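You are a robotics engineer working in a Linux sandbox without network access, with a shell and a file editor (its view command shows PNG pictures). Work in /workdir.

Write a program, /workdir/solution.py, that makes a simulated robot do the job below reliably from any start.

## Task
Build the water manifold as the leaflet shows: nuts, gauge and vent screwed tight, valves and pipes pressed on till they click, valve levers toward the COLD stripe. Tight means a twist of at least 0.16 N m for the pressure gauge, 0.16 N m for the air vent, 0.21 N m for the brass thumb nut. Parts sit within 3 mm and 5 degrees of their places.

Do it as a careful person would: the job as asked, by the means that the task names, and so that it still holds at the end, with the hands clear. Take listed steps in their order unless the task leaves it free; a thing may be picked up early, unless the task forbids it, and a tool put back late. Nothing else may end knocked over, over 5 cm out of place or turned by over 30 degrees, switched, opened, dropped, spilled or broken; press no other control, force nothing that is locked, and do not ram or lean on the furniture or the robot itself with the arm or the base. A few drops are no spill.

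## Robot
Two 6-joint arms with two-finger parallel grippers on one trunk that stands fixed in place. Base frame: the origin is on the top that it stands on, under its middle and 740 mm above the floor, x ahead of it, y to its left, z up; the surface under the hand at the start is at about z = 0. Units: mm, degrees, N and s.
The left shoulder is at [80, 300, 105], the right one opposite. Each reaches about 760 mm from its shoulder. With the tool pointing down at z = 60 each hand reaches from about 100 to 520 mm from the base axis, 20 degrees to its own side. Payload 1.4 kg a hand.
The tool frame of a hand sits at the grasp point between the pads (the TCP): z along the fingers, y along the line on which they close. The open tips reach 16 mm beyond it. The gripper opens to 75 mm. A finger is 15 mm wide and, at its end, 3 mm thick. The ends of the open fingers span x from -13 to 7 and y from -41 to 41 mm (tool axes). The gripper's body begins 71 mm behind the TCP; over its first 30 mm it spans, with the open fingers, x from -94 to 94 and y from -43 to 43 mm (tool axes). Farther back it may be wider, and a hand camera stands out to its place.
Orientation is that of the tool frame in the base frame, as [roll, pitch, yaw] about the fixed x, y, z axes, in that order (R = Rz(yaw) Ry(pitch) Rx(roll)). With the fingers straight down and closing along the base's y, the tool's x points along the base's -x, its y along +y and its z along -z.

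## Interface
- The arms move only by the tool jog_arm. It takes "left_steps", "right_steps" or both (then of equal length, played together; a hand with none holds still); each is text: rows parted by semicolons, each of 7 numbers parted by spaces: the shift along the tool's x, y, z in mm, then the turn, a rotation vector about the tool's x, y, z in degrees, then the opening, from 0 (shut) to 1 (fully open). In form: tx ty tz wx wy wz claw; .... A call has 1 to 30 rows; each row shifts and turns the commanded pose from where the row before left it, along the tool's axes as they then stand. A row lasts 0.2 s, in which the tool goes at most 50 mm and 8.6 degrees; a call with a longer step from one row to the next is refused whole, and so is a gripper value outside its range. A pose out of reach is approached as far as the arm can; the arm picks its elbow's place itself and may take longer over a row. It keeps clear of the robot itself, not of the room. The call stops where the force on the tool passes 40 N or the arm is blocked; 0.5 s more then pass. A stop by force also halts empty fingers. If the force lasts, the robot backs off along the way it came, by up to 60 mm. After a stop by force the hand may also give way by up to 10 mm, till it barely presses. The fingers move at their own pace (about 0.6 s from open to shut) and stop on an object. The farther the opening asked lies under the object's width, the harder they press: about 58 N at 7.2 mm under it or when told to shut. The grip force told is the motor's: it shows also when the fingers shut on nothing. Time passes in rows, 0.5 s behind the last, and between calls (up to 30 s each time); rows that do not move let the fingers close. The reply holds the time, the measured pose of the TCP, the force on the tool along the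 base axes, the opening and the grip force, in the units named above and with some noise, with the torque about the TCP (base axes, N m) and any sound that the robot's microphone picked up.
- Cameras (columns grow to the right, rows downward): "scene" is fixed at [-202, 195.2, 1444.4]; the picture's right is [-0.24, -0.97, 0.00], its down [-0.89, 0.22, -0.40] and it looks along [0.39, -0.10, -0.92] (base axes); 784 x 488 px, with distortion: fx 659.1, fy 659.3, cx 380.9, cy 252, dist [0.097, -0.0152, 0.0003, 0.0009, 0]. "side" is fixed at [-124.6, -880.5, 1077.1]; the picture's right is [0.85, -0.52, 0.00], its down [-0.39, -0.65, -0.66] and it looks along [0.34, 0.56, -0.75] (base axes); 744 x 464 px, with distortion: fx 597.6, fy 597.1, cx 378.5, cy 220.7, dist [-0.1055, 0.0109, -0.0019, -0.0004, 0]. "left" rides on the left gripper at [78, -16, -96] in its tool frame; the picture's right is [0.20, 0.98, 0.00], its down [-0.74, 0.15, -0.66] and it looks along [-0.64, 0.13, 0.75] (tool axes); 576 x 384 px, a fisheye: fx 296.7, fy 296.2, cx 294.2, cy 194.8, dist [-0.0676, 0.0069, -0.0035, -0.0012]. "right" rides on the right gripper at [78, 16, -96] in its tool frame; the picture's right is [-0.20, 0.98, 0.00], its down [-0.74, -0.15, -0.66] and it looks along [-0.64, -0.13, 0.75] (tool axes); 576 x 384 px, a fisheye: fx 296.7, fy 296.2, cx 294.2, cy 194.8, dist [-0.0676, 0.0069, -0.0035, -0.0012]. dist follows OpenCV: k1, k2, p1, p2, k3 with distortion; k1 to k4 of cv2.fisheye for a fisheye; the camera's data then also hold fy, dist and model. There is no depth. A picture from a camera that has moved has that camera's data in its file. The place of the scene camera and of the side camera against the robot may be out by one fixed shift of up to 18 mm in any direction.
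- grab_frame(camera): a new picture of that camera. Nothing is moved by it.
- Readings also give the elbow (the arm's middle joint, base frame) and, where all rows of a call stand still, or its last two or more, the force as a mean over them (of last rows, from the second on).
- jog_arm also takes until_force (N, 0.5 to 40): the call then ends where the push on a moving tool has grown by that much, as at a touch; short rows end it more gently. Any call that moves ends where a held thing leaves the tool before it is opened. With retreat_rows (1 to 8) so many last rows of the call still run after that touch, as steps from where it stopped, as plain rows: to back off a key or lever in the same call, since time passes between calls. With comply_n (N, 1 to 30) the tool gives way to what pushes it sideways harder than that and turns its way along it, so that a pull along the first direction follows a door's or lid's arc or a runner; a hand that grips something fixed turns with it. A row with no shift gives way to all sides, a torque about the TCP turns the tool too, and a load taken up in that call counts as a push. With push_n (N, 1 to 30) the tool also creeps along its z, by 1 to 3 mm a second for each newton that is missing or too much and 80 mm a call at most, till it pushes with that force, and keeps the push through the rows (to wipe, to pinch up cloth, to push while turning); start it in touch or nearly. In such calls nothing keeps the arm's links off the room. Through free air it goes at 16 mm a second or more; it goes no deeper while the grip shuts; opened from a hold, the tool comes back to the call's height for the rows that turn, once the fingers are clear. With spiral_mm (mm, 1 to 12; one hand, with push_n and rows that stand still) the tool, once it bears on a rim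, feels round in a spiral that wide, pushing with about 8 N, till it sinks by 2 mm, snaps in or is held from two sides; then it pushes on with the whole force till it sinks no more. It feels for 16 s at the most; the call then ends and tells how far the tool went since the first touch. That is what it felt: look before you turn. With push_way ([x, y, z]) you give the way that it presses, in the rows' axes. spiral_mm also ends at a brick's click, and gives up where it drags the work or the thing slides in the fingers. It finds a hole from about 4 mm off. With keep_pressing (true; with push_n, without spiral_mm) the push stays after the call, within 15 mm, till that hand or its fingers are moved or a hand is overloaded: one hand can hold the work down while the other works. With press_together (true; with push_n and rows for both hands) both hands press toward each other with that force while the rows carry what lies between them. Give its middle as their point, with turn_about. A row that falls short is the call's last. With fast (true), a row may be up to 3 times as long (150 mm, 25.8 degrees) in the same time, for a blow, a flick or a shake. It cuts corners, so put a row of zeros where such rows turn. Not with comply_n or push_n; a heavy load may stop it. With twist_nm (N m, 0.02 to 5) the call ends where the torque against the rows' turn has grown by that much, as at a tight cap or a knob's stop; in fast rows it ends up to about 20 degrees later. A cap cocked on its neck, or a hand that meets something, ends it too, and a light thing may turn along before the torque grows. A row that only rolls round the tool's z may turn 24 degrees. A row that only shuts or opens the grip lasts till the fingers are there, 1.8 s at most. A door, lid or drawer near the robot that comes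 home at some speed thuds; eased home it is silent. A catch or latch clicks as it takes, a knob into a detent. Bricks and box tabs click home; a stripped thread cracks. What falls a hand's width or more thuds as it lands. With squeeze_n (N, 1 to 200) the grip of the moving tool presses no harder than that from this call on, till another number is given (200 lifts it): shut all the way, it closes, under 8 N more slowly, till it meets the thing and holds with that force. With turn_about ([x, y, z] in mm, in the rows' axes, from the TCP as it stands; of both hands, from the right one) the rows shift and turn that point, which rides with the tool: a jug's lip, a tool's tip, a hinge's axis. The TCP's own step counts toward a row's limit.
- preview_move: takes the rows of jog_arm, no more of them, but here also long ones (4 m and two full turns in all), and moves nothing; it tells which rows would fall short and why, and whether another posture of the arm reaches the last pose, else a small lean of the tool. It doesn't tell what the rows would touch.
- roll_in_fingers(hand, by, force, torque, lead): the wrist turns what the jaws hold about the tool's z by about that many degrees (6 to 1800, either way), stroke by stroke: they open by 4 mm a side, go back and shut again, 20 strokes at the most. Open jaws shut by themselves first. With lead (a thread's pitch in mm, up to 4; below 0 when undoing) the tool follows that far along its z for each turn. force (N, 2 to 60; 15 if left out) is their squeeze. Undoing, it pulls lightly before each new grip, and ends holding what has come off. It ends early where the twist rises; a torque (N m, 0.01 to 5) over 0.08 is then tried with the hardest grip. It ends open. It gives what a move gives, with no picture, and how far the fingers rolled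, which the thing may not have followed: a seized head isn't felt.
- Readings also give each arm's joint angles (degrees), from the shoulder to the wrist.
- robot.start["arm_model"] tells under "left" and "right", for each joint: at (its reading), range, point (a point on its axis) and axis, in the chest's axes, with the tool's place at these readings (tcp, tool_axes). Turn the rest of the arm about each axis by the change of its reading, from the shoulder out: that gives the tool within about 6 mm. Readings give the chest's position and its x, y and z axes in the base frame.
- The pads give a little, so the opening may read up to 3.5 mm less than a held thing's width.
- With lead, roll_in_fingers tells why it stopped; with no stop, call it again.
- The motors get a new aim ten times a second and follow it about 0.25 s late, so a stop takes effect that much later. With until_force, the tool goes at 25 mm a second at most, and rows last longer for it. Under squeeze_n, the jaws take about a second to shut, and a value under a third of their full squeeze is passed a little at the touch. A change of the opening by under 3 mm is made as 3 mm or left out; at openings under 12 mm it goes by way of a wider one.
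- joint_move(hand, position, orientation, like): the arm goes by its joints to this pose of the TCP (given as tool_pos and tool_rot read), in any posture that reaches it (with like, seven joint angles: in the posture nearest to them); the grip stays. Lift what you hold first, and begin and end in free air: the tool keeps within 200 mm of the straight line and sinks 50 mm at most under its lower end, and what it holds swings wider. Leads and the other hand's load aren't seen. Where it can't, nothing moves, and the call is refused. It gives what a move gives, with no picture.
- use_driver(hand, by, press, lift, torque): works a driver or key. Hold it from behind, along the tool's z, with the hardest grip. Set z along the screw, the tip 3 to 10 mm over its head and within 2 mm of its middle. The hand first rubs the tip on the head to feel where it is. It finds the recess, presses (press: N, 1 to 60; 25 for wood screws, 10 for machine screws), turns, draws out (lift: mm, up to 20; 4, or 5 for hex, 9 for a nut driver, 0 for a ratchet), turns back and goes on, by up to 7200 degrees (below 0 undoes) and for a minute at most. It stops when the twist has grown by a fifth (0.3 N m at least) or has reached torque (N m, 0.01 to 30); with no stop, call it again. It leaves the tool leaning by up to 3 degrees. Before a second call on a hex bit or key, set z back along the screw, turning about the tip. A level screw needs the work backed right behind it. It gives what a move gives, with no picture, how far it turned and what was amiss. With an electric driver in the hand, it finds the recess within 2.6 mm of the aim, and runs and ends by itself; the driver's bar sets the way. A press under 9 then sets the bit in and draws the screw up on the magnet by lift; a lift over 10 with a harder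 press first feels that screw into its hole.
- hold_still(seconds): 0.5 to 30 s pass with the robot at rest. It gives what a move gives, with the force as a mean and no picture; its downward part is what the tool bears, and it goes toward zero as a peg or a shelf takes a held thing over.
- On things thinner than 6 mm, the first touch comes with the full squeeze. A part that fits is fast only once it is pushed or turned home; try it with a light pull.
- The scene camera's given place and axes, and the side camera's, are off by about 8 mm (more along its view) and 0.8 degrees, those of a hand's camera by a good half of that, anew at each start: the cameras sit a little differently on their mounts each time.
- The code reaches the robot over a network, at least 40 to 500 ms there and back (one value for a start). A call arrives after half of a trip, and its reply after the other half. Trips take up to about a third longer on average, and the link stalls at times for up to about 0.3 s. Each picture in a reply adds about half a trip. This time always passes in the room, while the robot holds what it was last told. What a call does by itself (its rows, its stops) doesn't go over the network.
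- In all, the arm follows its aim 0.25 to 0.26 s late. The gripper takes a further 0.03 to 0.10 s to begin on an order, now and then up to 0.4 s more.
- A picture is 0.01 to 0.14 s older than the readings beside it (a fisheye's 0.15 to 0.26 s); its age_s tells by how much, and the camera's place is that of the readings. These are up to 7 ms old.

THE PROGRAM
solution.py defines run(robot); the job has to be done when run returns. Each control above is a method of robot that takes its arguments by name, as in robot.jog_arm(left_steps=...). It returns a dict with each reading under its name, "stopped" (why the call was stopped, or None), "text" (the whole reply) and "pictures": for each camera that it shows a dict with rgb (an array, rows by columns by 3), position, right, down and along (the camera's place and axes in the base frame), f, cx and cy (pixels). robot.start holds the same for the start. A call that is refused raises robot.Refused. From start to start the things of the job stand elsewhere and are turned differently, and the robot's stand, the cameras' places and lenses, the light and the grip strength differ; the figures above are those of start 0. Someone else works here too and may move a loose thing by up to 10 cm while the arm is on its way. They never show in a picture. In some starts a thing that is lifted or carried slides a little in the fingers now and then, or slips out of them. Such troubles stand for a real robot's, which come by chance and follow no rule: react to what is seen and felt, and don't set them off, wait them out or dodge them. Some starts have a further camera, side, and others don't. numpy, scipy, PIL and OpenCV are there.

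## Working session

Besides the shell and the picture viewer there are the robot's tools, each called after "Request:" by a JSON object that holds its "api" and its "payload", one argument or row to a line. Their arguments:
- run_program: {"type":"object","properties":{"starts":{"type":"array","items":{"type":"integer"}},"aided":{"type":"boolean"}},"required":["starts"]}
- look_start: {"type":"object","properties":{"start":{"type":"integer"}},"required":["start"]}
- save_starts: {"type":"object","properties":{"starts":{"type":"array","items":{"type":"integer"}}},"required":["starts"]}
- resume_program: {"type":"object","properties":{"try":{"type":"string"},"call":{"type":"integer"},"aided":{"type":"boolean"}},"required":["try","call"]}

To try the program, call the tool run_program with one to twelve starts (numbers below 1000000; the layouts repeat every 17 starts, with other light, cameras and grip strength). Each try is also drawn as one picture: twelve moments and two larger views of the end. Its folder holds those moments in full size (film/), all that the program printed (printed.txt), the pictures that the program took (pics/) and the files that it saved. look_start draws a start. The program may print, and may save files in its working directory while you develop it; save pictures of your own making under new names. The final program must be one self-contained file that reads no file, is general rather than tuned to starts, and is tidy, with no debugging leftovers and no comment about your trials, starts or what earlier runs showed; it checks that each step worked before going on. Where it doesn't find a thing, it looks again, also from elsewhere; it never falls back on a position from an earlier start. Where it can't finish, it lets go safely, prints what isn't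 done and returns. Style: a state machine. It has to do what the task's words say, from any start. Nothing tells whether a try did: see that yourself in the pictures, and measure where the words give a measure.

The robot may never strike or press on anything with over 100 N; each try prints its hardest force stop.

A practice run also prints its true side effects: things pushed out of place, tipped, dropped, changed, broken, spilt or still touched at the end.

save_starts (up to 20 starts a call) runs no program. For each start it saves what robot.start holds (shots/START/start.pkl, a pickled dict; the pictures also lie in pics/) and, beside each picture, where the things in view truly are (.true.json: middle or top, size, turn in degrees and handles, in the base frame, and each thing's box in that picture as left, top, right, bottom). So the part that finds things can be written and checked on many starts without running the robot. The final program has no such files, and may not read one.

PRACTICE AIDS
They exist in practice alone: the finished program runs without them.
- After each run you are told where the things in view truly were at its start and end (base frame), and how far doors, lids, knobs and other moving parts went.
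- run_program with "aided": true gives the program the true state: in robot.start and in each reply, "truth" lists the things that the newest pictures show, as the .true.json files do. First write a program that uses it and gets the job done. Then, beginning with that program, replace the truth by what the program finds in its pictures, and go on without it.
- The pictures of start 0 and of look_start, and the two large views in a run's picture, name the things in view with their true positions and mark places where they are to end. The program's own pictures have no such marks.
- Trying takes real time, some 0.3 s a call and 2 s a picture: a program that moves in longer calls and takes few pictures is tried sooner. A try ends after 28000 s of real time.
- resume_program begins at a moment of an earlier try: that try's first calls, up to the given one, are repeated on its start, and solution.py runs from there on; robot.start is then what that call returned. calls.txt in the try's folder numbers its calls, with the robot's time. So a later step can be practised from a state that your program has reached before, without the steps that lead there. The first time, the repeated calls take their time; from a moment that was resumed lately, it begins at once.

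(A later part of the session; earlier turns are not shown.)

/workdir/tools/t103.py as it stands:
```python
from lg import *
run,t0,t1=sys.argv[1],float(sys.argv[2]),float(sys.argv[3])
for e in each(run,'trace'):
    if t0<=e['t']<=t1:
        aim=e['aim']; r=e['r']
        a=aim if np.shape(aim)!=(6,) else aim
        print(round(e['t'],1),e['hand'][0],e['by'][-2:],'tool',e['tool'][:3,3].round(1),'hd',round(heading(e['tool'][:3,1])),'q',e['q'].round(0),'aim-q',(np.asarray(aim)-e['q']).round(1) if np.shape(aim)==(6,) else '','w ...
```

View /workdir/v/a.png

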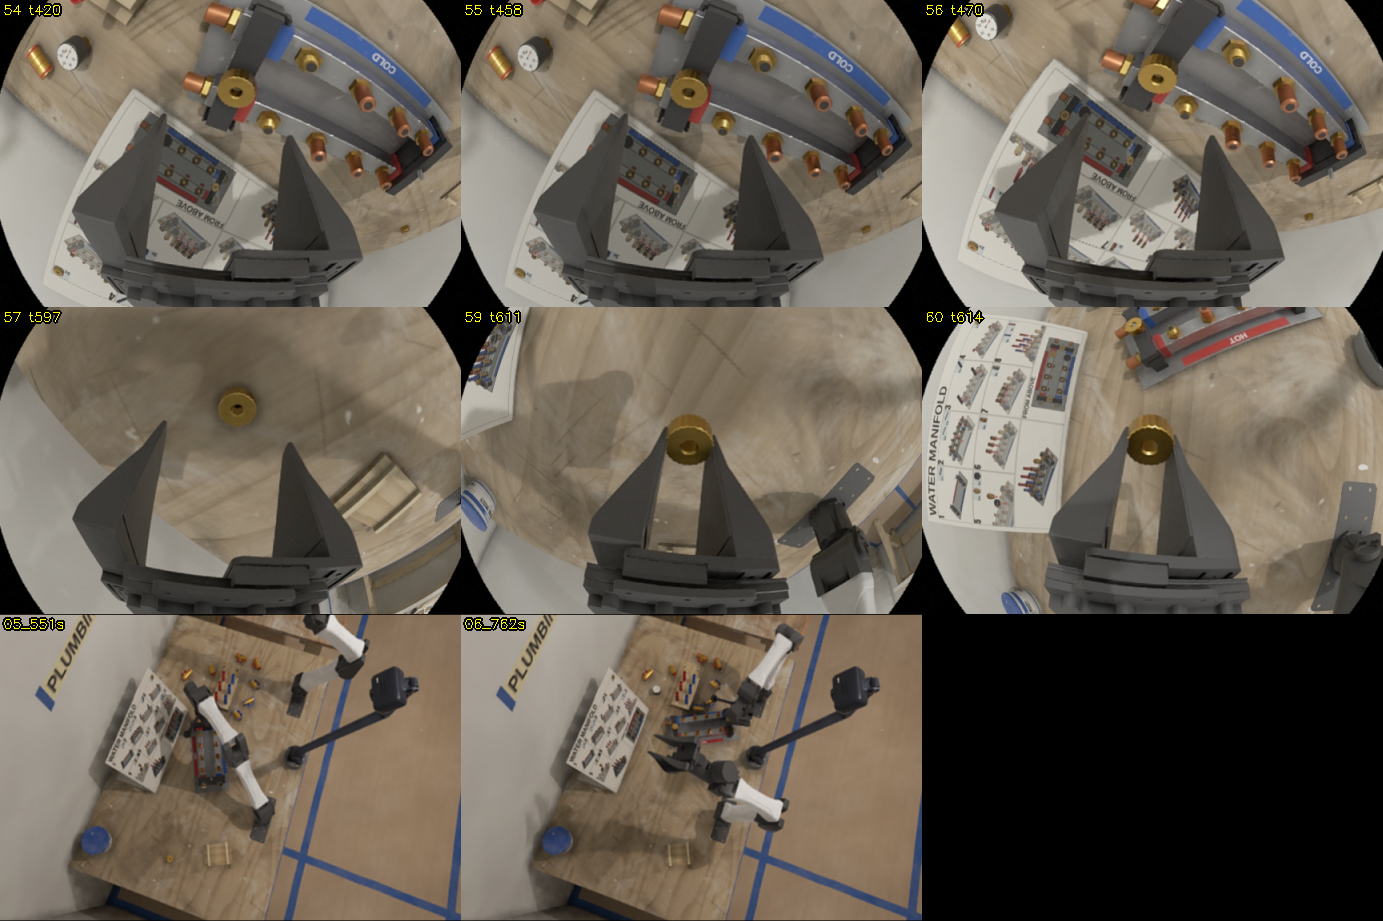

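```bash
cd /workdir; cat src/11_joints.py
```

```text
# ------------------------------------------------------------------------- making the joints

OFFSETS = grid(*[np.arange(-6, 6.1, 0.5)] * 2)
PRESSES, THUMB_PRESSES = (22.0, 29.0, 36.0), (26.0, 34.0, 50.0)
LEVER_YAWS = np.arange(-70, 71, 10)
LONGEST_STROKE, TRIAL_STROKE, RUNNING_TWIST, ALIGN_LOSS = 205.0, 56.0, 0.3, 1.5


class Groping:
    """Where a hole may lie about the place at which it was seen, given where a part has not gone in."""

    def __init__(self, play, sight):
        along = OFFSETS @ unit(sight[:2])
        spread = (along / 1.5) ** 2 + (norm(OFFSETS) ** 2 - along ** 2) / 1.1 ** 2
        self.play, self.chances = play, (1 + spread / 4) ** -3.0

    def best(self):
        return OFFSETS[(sigmoid((self.play - norm(OFFSETS[:, None] - OFFSETS)) / 0.45) @ self.chances).argmax()]

    def missed(self, offset):
        self.chances *= 1 - 0.85 * sigmoid((self.play - norm(OFFSETS - offset)) / 0.35)


class Fitter(Crew):
    """A crew that can bring parts onto their seats and make them fast."""

    def sight_seat(self, view, step):
        """A step's seat as a close view has it, which is what counts for the hand that took the view."""
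        bench = self.bench
        found = fit(view, bench.assembly([step]), bench.plate, belief(bench.plate, (3, 3, 1.5), (0.3, 0.3, 0.8)),
                    [part.body for part in bench.loose], (12, 7, 4, 2, 2))
        if found.score < 0.36:
            if not self.plate_confirmed:
                raise Astray("the plate is not where it was")
            return bench.plate @ step.seat
        bench.plate = levelled(bench.plate @ twist(0.4 * untwist(inv(bench.plate) @ found.pose)))
        if step.carrier is None:
            return found.pose @ step.seat
        kind, carrier = step.carrier.kind, found.pose @ step.carrier.seat
        prior = belief(carrier, (0.5, 0.5, 0.15), (0.1, 0.1, 2.0 if kind.radius < 50 else 0.15))
        rest = [(bench.assembly([step, step.carrier]), found.pose)]
        refined = fit(view, kind.solids, carrier, prior, rest, (5, 3, 2))
        return (refined.pose if refined.score > 0.4 else carrier) @ inv(step.carrier.seat) @ step.seat

    def see_placed(self, step):
        """What the busy hand's camera makes of a placed part, and how far off it is. A valve may be turned."""
        view = self.look(self.busy)
        pose, evidence = self.sight_seat(view, step) @ shift(z=step.rise), Evidence(view)
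        fits = [fit(view, step.kind.solids, T, belief(T, (1.5, 1.5, 3.0), (1.0, 1.0, 4.0)), self.bench.bodies([step]),
                    (8, 5, 3, 2)) for T in pose @ turn("z", LEVER_YAWS if step.kind in VALVES.values() else [0])]
        sighting = max((Sighting(evidence, step.kind, found) for found in fits), key=lambda each: each.worth)
        return sighting, untwist(inv(pose) @ sighting.pose)

    def foot(self, seat):
        """Where the held part's foot is, from its seat along the world's axes."""
        return (self.hold.pose - seat)[:3, 3]

    def peck(self, joint, seat, groping):
        """Tries once to lower the held part onto its seat. Returns the seat as felt, or None."""
        hand, offset = self.hold.hand, groping.best()
        tool = shift(*offset) @ self.hold.tool_for(seat)
        hand.settle(shift(z=joint.entry + 3) @ tool, 1.2)
        hand.glide(shift(z=joint.probe) @ tool, 3.5)
        foot = self.foot(seat)
        groping.missed(foot[:2])
        if foot[2] < joint.caught and norm(foot[:2] - offset) < joint.play + 4:
            return shift(*foot[:2]) @ seat
        self.back_off(joint, tool)
        return None

    def back_off(self, joint, tool):
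        self.hold.hand.glide(leaned(self.hold.hand.arm, shift(z=joint.entry + 8) @ tool), 6)

    def lay(self, step, seat):
        """Lowers a part that is in its guides all the way. Tells whether it stays on its seat."""
        self.hold.hand.glide(shift(z=-2) @ self.hold.tool_for(seat @ shift(step.joint.bias)), 5)
        step.fast = self.foot(seat)[2] < 8
        return step.fast

    def bear_down(self, hand, point, forces, slipped):
        """Presses harder and harder at a point of the tool until something clicks, and tells whether it did."""
        clicks, last = hand.clicks, 4.0
        for force in forces:
            stopped = hand.exert(-UP * np.linspace(last, force, 5)[1:, None], point)
            last = force
            if stopped or hand.clicks > clicks or slipped():
                break
        if not stopped:
            hand.exert(-UP * np.linspace(last, 0, 3)[1:, None], point)
        return hand.clicks > clicks

    def press(self, step, seat):
        """Presses the held part home, or leaves that to the fingertips if the hand leans too much for it.

        A valve that slides all the way and does not click is upside down.
        """
        hold, hand, clicks = self.hold, self.hold.hand, self.hold.hand.clicks
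        hand.glide(shift(z=1) @ hold.tool_for(seat), 4)
        step.fast, slack = hand.clicks > clicks, self.foot(seat)[2] < 3.5 and not step.kind.round
        if step.fast or tilt_of(hand.tool) > 26:
            return True
        point = apply(hold.grasp, step.kind.middle * UP)
        step.fast = self.bear_down(hand, point, PRESSES, lambda: self.foot(seat)[2] < -11)
        if slack and not step.fast:
            self.back_off(step.joint, hold.tool_for(seat))
            hold.grasp = hold.grasp @ step.kind.over
            hold.part.turn_by(step.kind.over)
            raise Setback(f"the {step.kind.name} is upside down")
        return True

    def face_thread(self, step):
        """Turns the held part's frame to where the longest first stroke begins."""
        hold, seat = self.hold, self.bench.plate @ step.seat @ shift(z=step.rise)
        start, span = longest_arc(self.terrain(hold.hand), seat, inv(hold.grasp), hold.width,
                                  top_of(step.kind, seat), step.joint.entry + 6 - step.rise)
        hold.grasp, hold.span = hold.grasp @ turn("z", -start), np.clip(span, 10, LONGEST_STROKE)

    def screw_on(self, step, seat):
        """Gives the held part its first turn, and tells by a light pull whether the thread has taken it."""
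        hold, hand = self.hold, self.hold.hand
        turns = np.linspace(0, hold.span, int(hold.span / 8) + 2)
        hand.sweep(hold.tool_for(shift(z=step.rise) @ seat @ turn("z", -turns)), 3.0)
        before = hand.tool
        if hold.span > 140:
            hand.glide(leaned(hand.arm, shift(z=6.5) @ before), 3)
            if hand.tool[2, 3] - before[2, 3] > 3.8:
                hand.glide(leaned(hand.arm, shift(z=step.joint.entry + 8 - step.rise) @ before), 6)
                raise Setback(f"the thread has not taken the {step.kind.name}")
        step.turned = hold.span
        return True

    def face_step(self, hand, step, above, opening):
        """Goes above a placed part with empty fingers, and returns its seat as seen from there."""
        self.go_above(hand, above, opening)
        seat = self.sight_seat(self.look(hand), step)
        hand.opening = opening
        return seat

    def come_over(self, step, holds, widths, height, extra_costs, opening=None, yaws=(0,)):
        """Brings empty fingers to a height over the hold that suits a placed part best at all these yaws.

        Returns the hand, its pose for that hold at the first yaw, and the hold.
        """
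        tools = self.bench.plate @ step.seat @ turn("z", yaws)[:, None] @ holds
        terrains = [self.terrain(hand, [step]) for hand in self.hands]
        costs = np.array([pose_costs(terrain, lifted(tools, GRIP_SLACK), widths, 0.0, height).max(0) + extra_costs
                          + 3 * (hand is not self.busy) for hand, terrain in zip(self.hands, terrains)])
        if costs.min() >= NEVER:
            raise Setback(f"no finger gets to the {step.kind.name}")
        k, best = np.unravel_index(costs.argmin(), costs.shape)
        if opening is None:
            opening = min(widest_opening(terrains[k], tool, widths[best]) for tool in tools[:, best])
        seat = self.face_step(self.hands[k], step, shift(z=height) @ tools[0, best], opening)
        tool = seat @ turn("z", yaws[0]) @ holds[best]
        self.hands[k].settle(shift(z=height) @ tool, 1.5)
        return self.hands[k], tool, holds[best]

    def thumb(self, step):
        """Presses a placed part home from above with the fingertips, which stay apart over a valve's bore."""
        yaw, tilt = grid(range(0, 360, 15), (0, 8, 16, 24, 32)).T
        holds = shift(z=step.kind.top) @ turn("z", yaw) @ turn("y", 180 - tilt) @ shift(*-FINGERTIP)
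        height, opening = step.joint.entry + 4, 0 if step.kind.round else 14
        hand, tool, _ = self.come_over(step, holds, opening, height, tilt / 6, opening)
        clicks = hand.clicks
        hand.glide(tool, 4)
        step.fast = hand.clicks > clicks or self.bear_down(hand, FINGERTIP, THUMB_PRESSES, lambda: False)
        hand.set_opening(0)
        hand.glide(shift(z=height) @ tool, 8, rest=True)
        hand.set_opening(opening_for(30, WIDE_GAP))

    def align(self, step):
        """Turns a valve on its stub until its lever points straight at the cold stripe."""
        kind = step.kind
        yaws = np.linspace(step.skew, -np.sign(step.skew) * ALIGN_LOSS, 6 + int(abs(step.skew) / 8))
        costs = np.where(tilt_of(kind.grips) < 21, 2 * (kind.widths - kind.widths[0]), NEVER)
        hand, tool, hold = self.come_over(step, kind.grips, kind.widths, 34.0, costs, yaws=yaws)
        opening = hand.opening
        try:
            if not hand.glide(tool):
                hand.set_opening(0)
                start, centre = hand.tool, apply(hand.tool @ inv(hold), 44 * UP)
                hand.sweep(np.array([turned_about(centre, (yaw - step.skew) * UP) @ start for yaw in yaws]))
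        finally:
            self.withdraw(hand, opening, hovering(hand.arm, hand.tool, top_of(kind, self.bench.plate @ step.seat)))

    def best_strokes(self, step):
        """The hand and the hold that turn a placed part the farthest at a stroke, and that arc."""
        kind, options = step.kind, []
        seat = self.bench.plate @ step.seat @ shift(z=GRIP_SLACK)
        for hand in self.hands:
            terrain = self.terrain(hand, [step])
            for hold, width in zip(kind.grips, kind.widths):
                if tilt_of(hold) < 21:
                    start, span = longest_arc(terrain, seat, hold, width, top_of(kind, seat) + step.rise, step.rise)
                    span = min(span, LONGEST_STROKE)
                    merit = span - 3 * tilt_of(hold) + 10 * (hand is self.busy)
                    options += [(merit, hand, turn("z", start) @ hold, width, span)] * bool(span >= 30)
        if not options:
            raise Setback(f"no hand can turn the {kind.name}")
        return max(options, key=lambda option: option[0])[1:]

    def screw_down(self, step):
        """Runs a placed part down its thread, stroke by stroke, until it withstands the twist time and again.

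        The reckoned torque is noisy, so a stall counts for less while the thread has not had its full turns.
        Fingers that go on for long after those are slipping on a tight part.
        """
        hand, hold, width, span = self.best_strokes(step)
        terrain, joint = self.terrain(hand, [step]), step.joint

        def tools(seat, turns):
            return shift(z=step.rise) @ seat @ turn("z", -turns) @ hold

        def above(tool):
            return hovering(hand.arm, tool, top_of(step.kind, seat) + step.rise)

        seat, stalls = self.bench.plate @ step.seat, 0
        opening = min(widest_opening(terrain, lifted(tool, GRIP_SLACK), width)
                      for tool in tools(seat, np.linspace(0, span, 24)))
        seen = self.face_step(hand, step, above(tools(seat, 0.0)), opening)
        seat = shift(z=1) @ seen
        hand.settle(above(tools(seat, 0.0)), 1.8)
        try:
            hand.glide(tools(seat, 0.0))
            for _ in range(int(max(joint.degrees - step.turned, 0) / span) + 26):
                arc = min(span, joint.degrees - 25 - step.turned)
                trial = stalls > 0 or arc < 30
                angles = np.linspace(0, min(span, TRIAL_STROKE), 28) if trial else np.linspace(0, arc, int(arc / 8) + 2)
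                twist_nm = joint.twist if trial else RUNNING_TWIST
                reached, stalled = self.stroke(hand, tools(seat, angles), twist_nm, trial)
                if abs(hand.width - width) > 5:
                    raise Setback(f"the {step.kind.name} is not between the fingers")
                step.turned, stalls = step.turned + reached, (stalls + 1) * stalled
                beyond, felt = step.turned - joint.degrees, hand.tool @ inv(hold)
                step.fast = beyond > 420 or beyond > -25 and stalls >= 4 or beyond > -400 and stalls >= 8
                if step.fast:
                    break
                drift = np.r_[0.35 * (felt - seat)[:2, 3], 0.5 * (step.rise - (felt - seen)[2, 3])]
                if not stalled and norm(drift[:2]) < 1.4:
                    seat = shift(*np.clip((seat - seen)[:3, 3] + drift, (-4, -4, -2), 4)) @ seen
                hand.opening = opening
                hand.sweep(tools(seat, np.r_[np.linspace(max(reached, 8), 6, int(reached / 15) + 2), 2, 0]), fast=True)
        finally:
            self.withdraw(hand, opening, above(hand.tool))

    @staticmethod
    def stroke(hand, tools, twist_nm, with_care):
        """Shuts the fingers and turns them through poses. Returns how far they got, and whether they stalled."""
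        hand.opening = 0
        if with_care:
            hand.set_opening(0)
        stopped = hand.sweep(tools, 2.0, twist_nm=twist_nm) or ""
        first, middle, now = (heading(T[:3, 1]) for T in (tools[0], tools[len(tools) // 2], hand.tool))
        return max(wrap(first - middle) + wrap(middle - now), 0), "torque" in stopped or "twist" in stopped
```

```bash
cd /workdir; awk -F'[][]' '$2>=395 && $2<=615' runs/022_start345/say.txt | cut -c1-220
```

```text
[398]    #52 feel 0.86 [0.1, 0.2, -0.2] [-0.3, -0.3, 0.1]
[398]    #52 seat [('assembly', 0.67, 973)] [1.6, 0.3, 0.8, -0.0, 0.1, 0.1]
[405]    peck [0.4, 1.4, 7.2] tilt 10 F [7.8, -6.0, 3.7]
[410]    stroke lag 0.6 off [0.8, 0.3, -0.6] w 26.9 turned 0 M 0.12 {} 
[410]    screwed on 110.0 [0.9, 0.5, 6.8]
[414] CHECK 5:nut 
[414]    #53 seat [('assembly', 0.59, 584)] [0.2, 0.8, 1.7, 0.0, -0.1, 0.1]
[414]    placed? fit 0.63 n62 share 0.79 vis 1.00 [-0.2, 0.3, -0.6, -0.1, -0.0, -0.5] turned 110 fast False
[414] FASTEN 5:nut 
[414]    strokes left tilt 10 span 145.0
[420]    #54 seat [('assembly', 0.67, 1207)] [0.3, 0.5, 1.2, 0.1, 0.0, 0.1]
[430]    stroke lag 3.0 off [-1.3, -5.6, 0.1] w 25.2 turned 110 M -0.01 {'twist_nm': 0.3} 
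[439]    stroke lag 2.1 off [2.5, -1.1, -3.4] w 26.7 turned 252 M 0.09 {'twist_nm': 0.3} 
[448]    stroke lag 0.4 off [18.6, -7.3, 0.1] w 0.0 turned 395 M 0.06 {'twist_nm': 0.3} 
[452]   ## Setback the nut is not between the fingers 
[452] Setback in state FASTEN: the nut is not between the fingers
[452] RECOVER 5:nut 
[452] FASTEN 5:nut 
[452]    strokes left tilt 10 span 150.0
[458]    #55 seat [('assembly', 0.66, 1241)] [4.0, 2.0, 1.1, -0.0, -0.0, 0.5]
[468]   ## Setback the left arm does not reach 
[468] Setback in state FASTEN: the left arm does not reach
[468] RECOVER 5:nut 
[468] FASTEN 5:nut 
[468]    strokes left tilt 20 span 160.0
[470]    #56 seat [('assembly', 0.63, 1178)] [2.6, 0.8, 1.5, 0.0, -0.1, 0.2]
[483]    stroke lag 2.4 off [-1.3, 0.9, 2.0] w 26.5 turned 395 M -0.18 {'twist_nm': 0.3} 
[492]    stroke lag 1.4 off [-0.4, -0.8, 3.9] w 25.0 turned 553 M -0.11 {'twist_nm': 0.3} 
[502]    stroke lag 0.9 off [-1.4, -2.0, 3.6] w 26.9 turned 711 M -0.01 {'twist_nm': 0.3} 
[512]    stroke lag 0.4 off [-0.9, -1.1, 4.4] w 25.0 turned 870 M 0.12 {'twist_nm': 0.3} 
[522]    stroke lag 1.0 off [-0.5, -0.1, 3.9] w 26.9 turned 1030 M 0.07 {'twist_nm': 0.3} 
[532]    stroke lag 0.9 off [0.1, 0.2, 3.7] w 25.0 turned 1189 M 0.08 {'twist_nm': 0.3} 
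[541]    stroke lag 1.0 off [-0.2, 0.5, 3.6] w 26.9 turned 1348 M 0.06 {'twist_nm': 0.3} 
[551]    stroke lag 0.7 off [-0.1, -0.5, 3.7] w 25.0 turned 1507 M 0.02 {'twist_nm': 0.3} 
[561]    stroke lag 0.5 off [-0.5, -0.4, 3.3] w 26.9 turned 1666 M 0.04 {'twist_nm': 0.3} 
[571]    stroke lag 0.6 off [-0.6, -0.8, 2.6] w 25.0 turned 1826 M 0.02 {'twist_nm': 0.3} 
[581]    stroke lag 0.8 off [1.0, -1.7, 2.8] w 0.0 turned 1985 M 0.03 {'twist_nm': 0.3} 
[586]   ## Setback the nut is not between the fingers 
[586] Setback in state FASTEN: the nut is not between the fingers
[586] RECOVER 5:nut 
[586] FASTEN 5:nut 
[586] PICK 4:nut ([392.4, 591.2, 6.9], 0.53)
[586]    route left grip 5  tilt 0 finish 0 onward 0
[606]    #57 took q0.72 [390.9, 591.3, 7.5] width 26.2 F [-0.6, 0.2, -3.4]
[606] CARRY 4:nut 
[606]    #58 feel 0.79 [1.7, 0.3, -1.1] [-0.4, 0.1, -0.2]
[606] ENTER 4:nut 
[611]    #59 feel 0.84 [1.7, -0.0, 0.1] [-0.0, 0.3, 0.1]
[611]   ## Astray the plate is not where it was 
[611] Setback in state ENTER: the plate is not where it was
[611] RELOCATE 4:nut 
[614]    #60 feel 0.81 [0.2, -0.1, -0.3] [0.0, 0.1, 0.2]
[614]   ## Astray the plate is not made out 
[614] Setback in state RELOCATE: the plate is not made out
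[614] RELOCATE 4:nut 
```

```bash
cd /workdir; ls runs/022_start345 runs/022_start345/film; grep -n "Joint(" src/04_parts.py; python tools/t103.py 022_start345 548 592 | cut -c1-200
```

```text
runs/022_start345:
calls.txt
film
film.png
log.pkl
pics
printed.txt
say.txt
solution.py
trace.pkl

runs/022_start345/film:
00_0s.png
01_58s.png
02_129s.png
03_219s.png
04_356s.png
05_551s.png
06_762s.png
07_997s.png
08_1234s.png
09_1517s.png
10_1867s.png
11_2212s.png
550.9 l ['stroke', 'sweep'] tool [441.9  -3.4  79.7] hd -29 q [ 38.  49.  44.  79.  69. -81.] aim-q  w 25.0 F [0.7, -0.4, 0.8]  []
554.9 l ['screw_down', 'sweep'] tool [437.8 -11.4  79. ] hd 130 q [ 43.  49.  43.  80. 109.  82.] aim-q  w 47.9 F [-4.4, 4.5, -2.2]  []
561.2 l ['stroke', 'sweep'] tool [441.5  -3.5  78.8] hd -29 q [ 38.  48.  45.  79.  69. -81.] aim-q  w 26.9 F [2.3, -0.7, 4.2]  []
565.2 l ['screw_down', 'sweep'] tool [437.9 -11.7  77.9] hd 130 q [ 43.  49.  44.  79. 109.  82.] aim-q  w 47.9 F [-3.9, 4.5, -1.0]  []
571.4 l ['stroke', 'sweep'] tool [441.3  -4.   77.6] hd -29 q [ 38.  48.  45.  79.  69. -81.] aim-q  w 25.0 F [-3.3, 2.4, 0.3]  []
575.4 l ['screw_down', 'sweep'] tool [436.7 -13.4  78.6] hd 130 q [ 43.  49.  43.  80. 109.  81.] aim-q  w 48.5 F [2.3, -2.4, 1.4]  []
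581.2 l ['stroke', 'sweep'] tool [442.7  -5.1  77.3] hd -29 q [ 38.  48.  45.  78.  69. -81.] aim-q  w 0.0 F [-3.1, 1.7, -0.7]  []
582.4 l ['withdraw', 'relax'] tool [445.4  -7.2  81.3] hd -29 q [ 38.  49.  44.  78.  69. -81.] aim-q  w 0.0 F [-4.7, 2.4, -2.3]  []
583.8 l ['withdraw', 'set_opening'] tool [445.9  -7.3  80.4] hd -29 q [ 38.  49.  43.  78.  69. -81.] aim-q  w 47.8 F [2.0, -1.1, 1.5]  []
585.5 l ['withdraw', 'glide'] tool [445.   -6.5  90.8] hd -29 q [ 38.  45.  48.  75.  69. -81.] aim-q  w 47.8 F [4.5, -3.7, 2.8]  []
```

```bash
cd /workdir; cat src/06_hand.py
```

```text
# ------------------------------------------------------------------------------------- hands

FULL_OPENING = 75
FRICTION_LEAD = np.array([0.25, 0.49, 0.52, 0.38, 0.36, 0.39])
DOWNWARD = np.array([1.0, 1.0, 1.0, -1.0, 1.0, 1.0])
STIFFNESS = np.radians([80.0, 80.0, 80.0, 10.0, 10.0, 10.0])
MOST_DROOP = np.array([0.8, 1.4, 1.8, 1.8, 1.2, 1.0])
RUN_UP = np.array([6.0, 4.0, 2.7, 1.3, 0.5, 0.0])


class Setback(Exception):
    """A step did not come off; the state machine looks again and starts that part anew."""


class Astray(Setback):
    """The plate is not where it was."""


class Hand:
    """One arm with its gripper and camera."""

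    def __init__(self, robot, name):
        self.robot, self.name, self.side = robot, name, SIDE[name]
        self.arm, self.opening, self.slack = Arm(self.side), FULL_OPENING, 0.0
        self.reply, self.rested, self.clicks, self.calibrated = robot.start, True, 0, False
        self.aim, self.adrift = self.read_pose(), False
        self.q = inverse(self.side, self.aim)
        self.carry(0.0, np.zeros(3))
        picture = robot.start["pictures"][name]
        self.mount, self.tone = inv(self.aim) @ given_pose(picture), wood_tone([picture["rgb"]])
        self.lens = View(picture, self.mount, self.tone)
        self.blind = self.lens.mask([(gripper_solids(FULL_OPENING), np.eye(4))], 6).astype(np.uint8)

    def reading(self, what):
        return self.reply[f"{self.name}_{what}"]

    def read_pose(self):
        T = shift(*self.reading("tool_pos"))
        T[:3, :3] = Rotation.from_euler("xyz", self.reading("tool_rot"), degrees=True).as_matrix()
        return T

    @property
    def tool(self):
        return self.arm.tool(self.q, self.slack)

    @property
    def width(self):
        return float(self.reading("grip_width"))

    def carry(self, weight, centre):
        """Allows from now on for a weight that hangs at a point of the tool."""
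        self.weight, self.centre, self.droop, self.strain = weight, centre, np.zeros(6), np.zeros(6)

    def strain_for(self, q, force, point):
        """How far the soft joints' aims must lie beyond them to exert a force at a point of the tool."""
        return jacobian(self.side, q + self.arm.zeros, point)[:, :3] @ force / STIFFNESS

    def allowance(self, q):
        return self.droop + self.strain_for(q, UP * self.weight, self.centre)

    def note(self, reply):
        self.reply = reply
        q = inverse(self.side, self.read_pose())
        moved, self.q = q - self.q, q
        self.slack = float(np.clip(self.slack - moved[0] / Arm.PLAY[0], -1, 1))
        heard = reply["text"].partition("heard:")[2].partition("\n")[0]
        self.clicks += "snap" in heard or "click" in heard

    def rows(self, poses):
        """The text that takes the commanded pose through these read poses."""
        steps = [np.r_[untwist(inv(A) @ B), self.opening / FULL_OPENING]
                 for A, B in itertools.pairwise([self.aim, *poses])]
        return "; ".join(" ".join(f"{value:.4f}" for value in step) for step in steps)

    def play(self, poses, rest=False, **options):
        """Runs through read poses, and tells why that stopped early, if it did."""
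        poses, self.rested = np.array([*poses, *[poses[-1]] * 2 * rest]), False
        for some in (poses[first:first + 30] for first in range(0, len(poses), 30)):
            steps = {f"{self.name}_steps": self.rows(some)}
            try:
                if self.huddled(some) and "fall short" in self.robot.preview_move(**steps)["text"]:
                    self.arm.wariness += 4
                    raise Setback(f"the {self.name} arm would meet the robot")
                reply = self.robot.jog_arm(**steps, **options)
            except self.robot.Refused as refusal:
                raise Setback(f"a move of the {self.name} arm was refused") from refusal
            self.aim = some[-1]
            self.note(reply)
            if reply["stopped"]:
                self.aim, self.strain, self.adrift = self.read_pose(), np.zeros(6), True
                return reply["stopped"]
            if "out of reach" in reply["text"]:
                self.anchor()
                return "it is out of reach"
        self.rested = rest
        return None

    def huddled(self, poses):
        """Whether the tool moves close to the robot's own body."""
        places = poses[:, :3, 3]
        near = min(norm(places - shoulder(self.side)).min(), norm(places[:, :2] - MAST).min() + 50) < 230
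        return near and max(gap(self.aim, poses[-1])) > 3

    def anchor(self):
        """Makes sure of the commanded pose again, which the robot has changed on its own."""
        self.aim, self.strain, self.adrift = self.read_pose(), np.zeros(6), True
        with contextlib.suppress(self.robot.Refused):
            self.note(self.robot.joint_move(hand=self.name, position=self.reading("tool_pos"),
                                            orientation=self.reading("tool_rot"), like=self.reading("joint angles")))
            self.adrift = False

    def set_opening(self, opening):
        self.opening = opening
        self.play([self.aim])

    def paced(self, q, speeds):
        """Read poses along a close-set joint path, one a row, at speeds in mm a row."""
        T = forward(self.side, q)
        step = inv(T[:-1]) @ T[1:]
        turns = np.degrees(Rotation.from_matrix(step[:, :3, :3]).magnitude())
        along = np.r_[0, np.cumsum(np.maximum(norm(step[:, :3, 3]), 4.6 * turns) + 1e-6)]
        limits = np.broadcast_to(speeds, len(q)).astype(float)
        limits[[0, -1]] = 10.0
        speeds = np.sqrt((limits ** 2 + 36 * np.abs(along[:, None] - along)).min(1))
        rows = np.r_[0, np.cumsum(np.diff(along) / speeds[1:])]
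        marks = np.linspace(0, rows[-1], int(rows[-1]) + 2)[1:]
        return list(forward(self.side, np.stack([np.interp(marks, rows, joint) for joint in q.T], 1)))

    def follow(self, waypoints, roomy, speed=80.0):
        """Moves along a joint path, at that speed where the given test finds room and slowly elsewhere."""
        goal = waypoints[-1]
        way = np.sign(goal - next((q for q in waypoints[::-1] if travel_cost(q, goal) > 1), goal))
        q = close_set([inverse(self.side, self.aim), *waypoints[1:-1],
                       goal + way * FRICTION_LEAD + self.allowance(goal)])
        self.strain = np.zeros(6)
        stopped = self.play(self.paced(q, np.where(roomy(q), speed, 24.0)), rest=True, fast=True)
        distance, angle = gap(forward(self.side, self.q), forward(self.side, goal))
        if not stopped and (self.adrift or distance > 20 or angle > 6):
            self.anchor()
        if stopped or distance > 20 or angle > 6:
            raise Setback(f"the {self.name} arm did not get there: {stopped or 'it fell short'}")

    def joints_for(self, goal, slack):
        wanted = self.arm.exact(goal, slack)
        if self.arm.room(wanted) < 0:
            raise Setback(f"the {self.name} arm does not reach")
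        return wanted

    def steer(self, aims, **options):
        """Runs through joint aims, one a row, with rows put in between where they lie too far apart."""
        aims = np.clip(aims, LIMITS[:, 0] + 0.3, LIMITS[:, 1] - 0.3)
        rows, before = [], inverse(self.side, self.aim)
        for q in aims:
            distance, angle = gap(forward(self.side, before), forward(self.side, q))
            count = int(max(distance / 42, angle / 8.2) / (2.5 if options.get("fast") else 1)) + 1
            rows += list(np.linspace(before, q, count + 1)[1:])
            before = q
        return self.play(list(forward(self.side, np.array(rows))), **options)

    def glide(self, goal, mm=8.0, **options):
        """Takes the tool straight to a world pose, so many mm a row, and tells why it stopped early."""
        wanted = self.joints_for(goal, self.slack)
        change, held = wanted - self.q, inverse(self.side, self.aim) - self.strain
        lead, still = np.sign(change) * FRICTION_LEAD + self.allowance(wanted), self.q + self.allowance(wanted)
        moving, self.strain = np.abs(change) > 0.25, np.zeros(6)
        held = np.clip(held, still - FRICTION_LEAD, still + FRICTION_LEAD)
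        start, end = (forward(self.side, np.where(moving, q + lead, held)) for q in (self.q, wanted))
        move = untwist(inv(start) @ end)
        count = int(max(norm(move[:3]) / mm, norm(move[3:]) / 4)) + 1
        poses = np.array([start @ twist(move * k / count) for k in range(1, count + 1)])
        return self.steer(inverse(self.side, poses), **options)

    def exert(self, forces, point, **options):
        """Bears on what the tool touches with these forces, one a row, without turning."""
        base = inverse(self.side, self.aim) - self.strain
        strains = np.array([self.strain_for(self.q, force, point) for force in forces])
        self.strain = strains[-1]
        return self.steer(base + strains, **options)

    def relax(self):
        """Lets the joints' aims come to where the joints are, so that nothing springs on opening."""
        self.strain = np.zeros(6)
        self.steer(np.linspace(inverse(self.side, self.aim), self.q, 3)[1:])

    def sweep(self, tools, push=0.0, **options):
        """Lets the fingers come to their opening, then runs through world poses, pushing down."""
        q = np.array([self.joints_for(T, 0.0) for T in tools])
        aims = q + np.sign(np.gradient(q, axis=0)) * FRICTION_LEAD + self.droop
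        aims += [self.strain_for(posture, -UP * push, np.zeros(3)) for posture in q]
        self.strain = np.zeros(6)
        return self.steer([inverse(self.side, self.aim), *aims[1:], q[-1] + self.droop], **options)

    def settle(self, goal, within):
        """Comes to a pose with a slow run-up of all joints, which friction upsets least."""
        wanted = self.joints_for(goal, -1.0)
        for _ in range(2):
            path = wanted + self.allowance(wanted) + DOWNWARD * FRICTION_LEAD * (1 - RUN_UP[:, None])
            path = np.clip(path, LIMITS[:, 0] + 0.3, LIMITS[:, 1] - 0.3)
            lead_in = self.paced(close_set([inverse(self.side, self.aim), path[0]]), 30.0)
            if self.play(lead_in + list(forward(self.side, path))):
                raise Setback(f"the {self.name} hand met something")
            miss = self.tool[:3, 3] - goal[:3, 3]
            if norm(miss * [1, 1, 0.4]) < within:
                return
            learnt = np.array([0.3, 0.6, 0.6, 0.6, 0.4, 0.4]) * (wanted - self.q)
            self.droop = np.clip(self.droop + learnt, -MOST_DROOP, MOST_DROOP)
        if norm(miss[:2]) > 5:
            self.droop = np.zeros(6)
            self.anchor()
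            raise Setback(f"the {self.name} hand does not come to rest where it should")

    def picture(self):
        if not self.rested:
            self.play([self.aim])
        return self.robot.grab_frame(camera=self.name)["pictures"][self.name]

    def view_of(self, picture, q, slack):
        tool = self.arm.tool(q, slack)
        view = View(picture, tool @ self.mount, self.tone)
        view.cover = [(gripper_solids(round(self.width)), tool), *arm_bodies(self.side, q)[:2]]
        return view

    def coverage(self, q, points):
        """For each of many postures, how well the camera makes out parts at these points."""
        cameras = self.arm.frames(q)[-1] @ self.mount
        uv = self.lens.pixel(apply(inv(cameras), points))
        shows = self.lens.inside(uv, 20) & (sample(self.blind, uv) == 0)
        return shows * sight_value(cameras[:, None, :3, 3], points)

    def find_mount(self, pictures):
        """Places the camera on the hand by the open fingers, which stand still in its pictures."""
        self.tone = wood_tone([p["rgb"] for p in pictures])
        steady = np.mean([p["rgb"] for p in pictures], 0).astype(np.uint8)
        view = View({**pictures[0], "rgb": steady}, self.mount, self.tone)
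        light = np.log(steady[..., 1] + 4.0)
        dark = sigmoid((np.percentile(light[200:300, 120:460], 30) + 0.3 - light) / 0.08)
        view.set_colours(np.eye(7)[WOOD] * (1 - dark[..., None]) + np.eye(7)[BLACK] * dark[..., None])
        fingers = fit(view, gripper_solids(FULL_OPENING), np.eye(4), belief(np.eye(4), 4, 0.5),
                      reaches=(20, 12, 8, 5, 3, 2, 2))
        if fingers.score > 0.6:
            self.mount = inv(fingers.pose) @ self.mount
        return fingers.score > 0.6


class Calibration:
    """A Kalman filter over the errors of both arms and the plate's place, fed with plate views."""

    def __init__(self, hands, plate):
        self.hands = hands
        self.state = np.r_[Arm.USUAL, Arm.USUAL, plate[:2, 3], heading(plate[:3, 0])]
        self.covariance = np.diag(np.r_[Arm.SPREAD, Arm.SPREAD, 50, 50, 10] ** 2)

    @staticmethod
    def plate_of(state):
        return shift(*state[24:26]) @ turn("z", state[26])

    @property
    def plate(self):
        return self.plate_of(self.state)

    def loosen(self, mm, degrees, plate=None):
        """Allows for the plate having been moved."""
        self.covariance[24:, 24:] += np.diag([mm, mm, degrees]) ** 2
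        if plate is not None:
            self.state[24:] = np.r_[plate[:2, 3], heading(plate[:3, 0])]

    def update(self, hand, q, slack, view, found):
        first = 12 * self.hands.index(hand)
        used = np.r_[first:first + 12, 24:27]
        measured = inv(view.pose) @ found.pose

        def miss(state):
            camera = Arm(hand.side, state[first:first + 12]).tool(q, slack) @ hand.mount
            return untwist(inv(self.plate_of(state)) @ camera @ measured)

        lever = np.eye(6)
        lever[:3, 3:] = np.radians(np.cross(inv(measured)[:3, 3], np.eye(3)).T)
        noise = (np.linalg.inv(found.information + np.eye(6) * 1e-4)
                 + lever @ np.diag([0.45] * 3 + [0.13] * 3) ** 2 @ lever.T)
        state, steps = self.state, np.eye(27)
        for _ in range(3):
            error, J = miss(state), np.zeros((6, 27))
            J[:, used] = np.stack([(miss(state + 0.01 * steps[k]) - error) * 100 for k in used], 1)
            spread = J @ self.covariance @ J.T + noise
            surprise = error + J @ (self.state - state)
            if surprise @ np.linalg.solve(spread, surprise) > 40:
                self.loosen(3, 1)
                spread = J @ self.covariance @ J.T + noise
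            gain = self.covariance @ J.T @ np.linalg.inv(spread)
            state = self.state - gain @ surprise
        if surprise @ np.linalg.solve(spread, surprise) > 100:
            return False
        self.state, self.covariance = state, self.covariance - gain @ spread @ gain.T
        for k, each in enumerate(self.hands):
            each.arm = Arm(each.side, state[12 * k:12 * k + 12])
        return True


def sight_value(eye, points):
    """How well parts at these points of the table can be made out from a camera's place."""
    distance = norm(points - eye)
    return np.clip((eye[..., 2] / distance - 0.45) / 0.3, 0, 1) * np.clip((620 - distance) / 220, 0, 1)


def viewpoints(arm, target, distance):
    """Postures whose camera sees a point between the fingertips, and how steeply each looks down."""
    yaw, tilt, way = grid(range(-180, 180, 15), (0, 12, 24, 36, 50, 65), range(-90, 91, 30)).T
    outward = heading(np.asarray(target) - shoulder(arm.side))
    T = turn("z", outward + way) @ turn("y", 180 - tilt) @ turn("z", yaw)
    sight = T[:, :3, :3] @ unit([-0.43, 0.1 * arm.side, 0.9])
    T[:, :3, 3] = target - sight * distance - T[:, :3, :3] @ [78, -16 * arm.side, -96]
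    return arm.solve(T), angle_between(sight, -UP)
```

```bash
cd /workdir; awk -F'[][]' '$2>=611 && $2<=800' runs/022_start345/say.txt | cut -c1-200 | head -60; grep -n -i "joint" src/04_parts.py src/08_bench.py | head -20; python tools/t103.py 022_start345 585 625 | cut -c1-200
```

```text
[611]    #59 feel 0.84 [1.7, -0.0, 0.1] [-0.0, 0.3, 0.1]
[611]   ## Astray the plate is not where it was 
[611] Setback in state ENTER: the plate is not where it was
[611] RELOCATE 4:nut 
[614]    #60 feel 0.81 [0.2, -0.1, -0.3] [0.0, 0.1, 0.2]
[614]   ## Astray the plate is not made out 
[614] Setback in state RELOCATE: the plate is not made out
[614] RELOCATE 4:nut 
[620]    #61 feel 0.66 [0.2, 0.0, -0.3] [0.0, 0.0, 0.3]
[620] RECOVER 4:nut 
[624] CARRY 4:nut 
[624]    #62 feel 0.78 [0.1, 0.0, -0.0] [-0.0, 0.1, 0.4]
[624] ENTER 4:nut 
[627]    #63 feel 0.84 [0.0, 0.0, -0.1] [-0.1, 0.0, 0.0]
[627]    #63 seat [('assembly', 0.68, 884)] [-1.4, 0.5, 0.9, -0.0, 0.1, 0.0]
[634]    peck [2.0, -2.5, 12.3] tilt 1 F [2.2, -2.6, 8.0]
[642]    peck [0.4, 1.7, 6.8] tilt 1 F [2.5, -3.6, 5.8]
[645]    stroke lag 1.0 off [1.6, 0.6, -0.6] w 24.8 turned 0 M 0.1 {} 
[645]    screwed on 70.0 [1.5, 0.6, 6.8]
[650] CHECK 4:nut 
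[650]    #64 seat [('assembly', 0.67, 996)] [0.1, 0.4, 2.3, -0.1, 0.2, 0.2]
[650]    placed? fit 0.80 n64 share 0.89 vis 1.00 [0.5, 0.5, -0.1, 0.0, 0.1, -0.2] turned 70 fast False
[650] FASTEN 4:nut 
[650]    strokes right tilt 0 span 205.0
[656]    anchor False
[661]    #65 seat [('assembly', 0.59, 764)] [-0.8, 2.0, -1.5, 0.4, -0.0, -0.0]
[673]    stroke lag 0.7 off [0.2, -0.8, -1.0] w 26.2 turned 70 M 0.05 {'twist_nm': 0.3} 
[685]    stroke lag 1.2 off [-0.1, -0.2, -0.2] w 26.5 turned 274 M 0.08 {'twist_nm': 0.3} 
[697]    stroke lag 1.6 off [-0.1, -0.1, -0.4] w 25.3 turned 478 M 0.1 {'twist_nm': 0.3} 
[709]    stroke lag 1.0 off [0.1, -0.1, -0.2] w 26.9 turned 681 M 0.09 {'twist_nm': 0.3} 
[721]    stroke lag 1.4 off [-0.3, -0.2, -0.1] w 25.2 turned 885 M 0.04 {'twist_nm': 0.3} 
[733]    stroke lag 1.4 off [0.5, -0.1, -0.4] w 26.9 turned 1089 M 0.03 {'twist_nm': 0.3} 
[745]    stroke lag 1.6 off [-0.4, -0.2, 0.1] w 25.2 turned 1293 M 0.07 {'twist_nm': 0.3} 
[757]    stroke lag 1.4 off [0.0, -0.1, -0.2] w 26.9 turned 1496 M 0.08 {'twist_nm': 0.3} 
[769]    stroke lag 1.6 off [-0.3, -0.3, -0.4] w 25.2 turned 1700 M 0.01 {'twist_nm': 0.3} 
[782]    stroke lag 1.2 off [-0.3, -0.0, -0.5] w 26.9 turned 1903 M 0.02 {'twist_nm': 0.3} 
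[791]    stroke lag 2.0 off [2.2, -0.4, 0.3] w 25.2 turned 2107 M 0.15 {'twist_nm': 0.3} 
src/08_bench.py:90:class Joint:
src/08_bench.py:115:    joint: Joint
src/08_bench.py:133:        return 0.0 if self.fast else self.joint.travel * max(1 - self.turned / self.joint.degrees, 0.0)
src/08_bench.py:142:    bars = {colour: Step(2, BARS[colour], shift(0, y, 13.7), Joint("lay", 27, 11, 19.5, 2.0, bias=0.6))
src/08_bench.py:144:    clamps = [Step(3, CLAMP, shift(x, 0, 41.8), Joint("lay", 25, 11, 16.5, 1.3, bias=2.5 * np.sign(x))) for x in ends]
src/08_bench.py:145:    nuts = [Step(4, NUT, shift(x, 0, 53.8), Joint("screw", 13, 4, 8.2, 1.3, 0.36, 2190, 7.4)) for x in ends]
src/08_bench.py:146:    nipple = Joint("screw", 11.5, 1, 8.6, 1.8, 0.4, 1068, 4.4)
src/08_bench.py:149:    valves = [Step(6 + (colour == BLUE), VALVES[colour], shift(x, y, 48), Joint("press", 19.5, 7, 13.5, 2.5),
src/08_bench.py:151:    pipes = [Step(8, PIPES[valve.kind.solids[1].colour], shift(z=35) @ valve.seat, Joint("press", 21, 8, 13.5, 1.5),
585.5 l ['withdraw', 'glide'] tool [445.   -6.5  90.8] hd -29 q [ 38.  45.  48.  75.  69. -81.] aim-q  w 47.8 F [4.5, -3.7, 2.8]  []
592.4 l ['go', 'follow'] tool [480.9 412.3  93.7] hd 143 q [-22.  37.  63.  70.  82.  31.] aim-q  w 74.6 F [6.0, 2.4, 2.1]  []
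596.8 l ['go', 'follow'] tool [391.9 594.5  70.4] hd -137 q [-50.  34.  73.  65.  88.  83.] aim-q  w 74.6 F [3.2, 2.2, 0.4]  []
599.5 l ['take', 'settle'] tool [389.2 587.5  37.4] hd -136 q [-48.  36.  76.  63.  90.  85.] aim-q  w 47.8 F [-2.1, -2.3, 0.8]  []
602.1 l ['take', 'settle'] tool [391.4 589.1  39.2] hd -136 q [-48.  37.  75.  64.  90.  85.] aim-q  w 47.8 F [-0.8, 0.4, 0.5]  []
603.5 l ['take', 'glide'] tool [391.4 589.2  21.2] hd -136 q [-48.  38.  77.  60.  90.  84.] aim-q  w 47.8 F [0.3, -0.2, 1.0]  []
604.8 l ['take', 'set_opening'] tool [391.3 589.   21. ] hd -136 q [-48.  38.  77.  60.  90.  84.] aim-q  w 26.2 F [-2.8, -3.4, 1.6]  []
606.4 l ['take', 'glide'] tool [388.7 586.5  33.6] hd -136 q [-48.  37.  76.  63.  90.  84.] aim-q  w 26.2 F [-0.6, 0.2, -3.4]  []
611.1 l ['go', 'follow'] tool [335.6 223.5 118.9] hd -165 q [  7.  -9. 114.  66.  87. 110.] aim-q  w 24.8 F [1.5, 0.4, -0.2]  []
614.5 l ['go', 'follow'] tool [284.  200.4 197.2] hd 177 q [-15. -28. 128.  59.  42.  67.] aim-q  w 24.8 F [2.0, 0.1, 1.4]  []
619.7 l ['go', 'follow'] tool [303.9  77.9 222.9] hd 167 q [ 39. -13.  98.  66.  92. 113.] aim-q  w 24.8 F [-1.2, 2.7, -4.0]  []
623.7 l ['_run_code', 'recover'] tool [303.8  77.8 223.2] hd 167 q [ 39. -13.  99.  66.  92. 113.] aim-q  w 24.8 F [-0.5, 1.9, -1.8]  []
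```

```bash
cd /workdir; cat tools/lg.py | head -80; grep -n "" runs/022_start345/calls.txt | awk -F'[ :]+' 'NR>0' | sed -n 1,3p; grep -n -E "^ *[0-9]+" runs/022_start345/calls.txt | awk '{print}' | grep -E " (5[4-9][0-9]|60[0-9])\.[0-9]" | cut -c1-220 | head -50
```

```text
from tr import *
import os
KINDS={k.name:k for k in [PLATE,CLAMP,NUT,GAUGE,VENT,*BARS.values(),*VALVES.values(),*PIPES.values()]}
def folder(n): return f'/workdir/off/{n}' if isinstance(n,int) else glob.glob(f'/workdir/runs/{n}')[0]
def each(n,f='log'):
    with open(folder(n)+f'/{f}.pkl','rb') as fh:
        while True:
            try: yield pickle.load(fh)
            except EOFError: return
def entry(n,k): return next(e for e in each(n) if e['n']==k)
def at(n,t): return [e for e in each(n) if e['t']<=t+.5][-1]
class Rb: pass
def crew_of(e,layout=0,walls=None):
    r=Rb(); r.start=start(layout%17); C=Fitter(r); B=C.bench; B.plate,B.rack=e['plate'],e['rack']; C.floor=48.
    B.loose=[Part(KINDS[k],T,q,h) for k,T,q,h in e['loose']]
    for s,x in zip(B.steps,e['steps']): s.placed,s.fast,s.turned=x
    if e.get('chart') is not None: B.chart.seen,B.chart.wood,B.chart.ridges,B.chart.stood_on=[np.asarray(x,float) for x in e['chart'][:3]]+[e['chart'][3]>0]
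    for h in C.hands:
        h.q=PARKED
        if e.get('errors') is not None: h.arm=Arm(h.side,e['errors'][12*(h.side<0):][:12])
        if h.name==e['hand']: h.q,h.slack,h.mount,h.tone,C.busy=e['q'],e['slack'],e['mount'],e['tone'],h; h.reply=dict(h.reply); h.reply[h.name+'_grip_width']=e['width']
    return C
def shown(e,s=1.5,crop=None,extra=(),only=None):
    v=vw(e); C=crew_of(e); last={}
    for name,T,sc,cnt in e['bodies']:
        if sc>.3 and (only is None or name in only): last[name,tuple((T[:2,3]/25).round())]=(KINDS[name].solids if name in KINDS else C.bench.assembly(),T)
    return over(v,list(last.values())+list(extra),s,crop)
def topmap(C,marks=()):
    H=C.bench.heights(); im=cv2.applyColorMap(np.clip(H*2.5,0,255).astype(np.uint8),cv2.COLORMAP_TURBO)[...,::-1].copy(); im[H<1]=np.where(np.kron(C.bench.chart.bare(),np.ones((4,4)))[H<1,None],200,120)
    for p in [shoulder(1),shoulder(-1),*marks]: r,c=cells(np.asarray(p)[:2]); cv2.circle(im,(int(c),int(r)),4,(255,0,255),2)
    return im[::-1,::-1]
1:1 3.6 s jog_arm
2:2 7.2 s jog_arm
3:3 7.5 s grab_frame
224:224 541.2 s jog_arm
225:225 545.2 s jog_arm
226:226 550.9 s jog_arm
227:227 554.9 s jog_arm
228:228 561.2 s jog_arm
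229:229 565.2 s jog_arm
230:230 571.4 s jog_arm
231:231 575.4 s jog_arm
232:232 581.2 s jog_arm
233:233 582.4 s jog_arm
234:234 583.8 s jog_arm
235:235 585.5 s jog_arm
236:236 592.4 s jog_arm
237:237 596.8 s jog_arm
238:238 597.1 s grab_frame
239:239 599.5 s jog_arm
240:240 602.1 s jog_arm
241:241 603.5 s jog_arm
242:242 604.8 s jog_arm
243:243 606.4 s jog_arm
244:244 606.6 s grab_frame
```

```bash
cd /workdir; grep -n "##" runs/022_start343/say.txt | cut -c1-150; grep -n -E "FASTEN 1[1-3]|thumb|press" runs/022_start343/say.txt | cut -c1-170 | head -40
```

```text
372:[1400]   ## Setback there is no way to grip the red valve 
377:[1412]   ## Setback there is no way to grip the red valve 
382:[1423]   ## Setback there is no way to grip the red valve 
387:[1426]   ## Setback there is no way to grip the red valve 
398:[1457]   ## Setback the right arm did not get there: stopped in row 15 (right hand): the held thing left the tool; the commanded pose is now the m
569:[1892]   ## Setback the red pipe is not made out 
610:[1968]   ## Setback the red pipe is not made out 
616:[1998]   ## Setback the fingers did not get hold of the red pipe 
620:[2003]   ## Setback the red pipe is not made out 
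324:[1277]    ! ['press', 'bear_down', 'exert'] heard: snap
327:[1278]    pressed True [-0.9, 0.7, 1.0]
357:[1366]    ! ['press', 'bear_down', 'exert'] heard: snap
360:[1368]    pressed True [-0.3, 1.0, 0.9]
429:[1576]    ! ['press', 'bear_down', 'exert'] heard: snap
432:[1577]    pressed True [0.0, 0.9, 1.2]
452:[1635]    ! ['press', 'bear_down', 'exert'] heard: snap
455:[1636]    pressed True [-0.3, 0.1, 1.8]
475:[1695]    ! ['press', 'bear_down', 'exert'] heard: snap
478:[1696]    pressed True [-0.0, 0.1, 1.1]
511:[1803]    pressed False [-0.6, 0.8, 1.2]
515:[1807] FASTEN 13:blue valve 
519:[1820]    ! ['thumb', 'bear_down', 'exert'] stops so far: 1, the hardest at 43 N | stopped in row 4 (right hand): the force on the tool passed its limit at 43 N (the 
521:[1824]    thumbed False
525:[1825] FASTEN 13:blue valve 
530:[1836]    ! ['thumb', 'bear_down', 'exert'] stops so far: 2, the hardest at 44 N | stopped in row 4 (right hand): the force on the tool passed its limit at 44 N (the 
532:[1840]    thumbed False
536:[1841] FASTEN 13:blue valve 
541:[1853]    ! ['thumb', 'bear_down', 'exert'] stops so far: 3, the hardest at 44 N | stopped in row 4 (right hand): the force on the tool passed its limit at 42 N (the 
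543:[1856]    thumbed False
547:[1857] FASTEN 13:blue valve 
559:[1880]    ! ['press', 'bear_down', 'exert'] heard: snap | stops so far: 3, the hardest at 44 N
562:[1881]    pressed True [0.3, 0.6, -1.7]
583:[1924]    ! ['press', 'bear_down', 'exert'] heard: snap | stops so far: 3, the hardest at 44 N
586:[1925]    pressed True [0.1, 0.5, -0.6]
600:[1954]    ! ['press', 'bear_down', 'exert'] heard: snap | stops so far: 3, the hardest at 44 N
603:[1955]    pressed True [-0.2, 0.0, -0.0]
633:[2027]    ! ['press', 'bear_down', 'exert'] heard: snap | stops so far: 3, the hardest at 44 N
636:[2028]    pressed True [0.2, 0.1, -0.0]
652:[2065]    ! ['press', 'bear_down', 'exert'] heard: snap | stops so far: 3, the hardest at 44 N
655:[2066]    pressed True [-0.4, 0.2, -0.5]
703:[2231]    ! ['press', 'bear_down', 'exert'] heard: snap | stops so far: 3, the hardest at 44 N
706:[2232]    pressed True [0.1, -0.6, -1.4]
```

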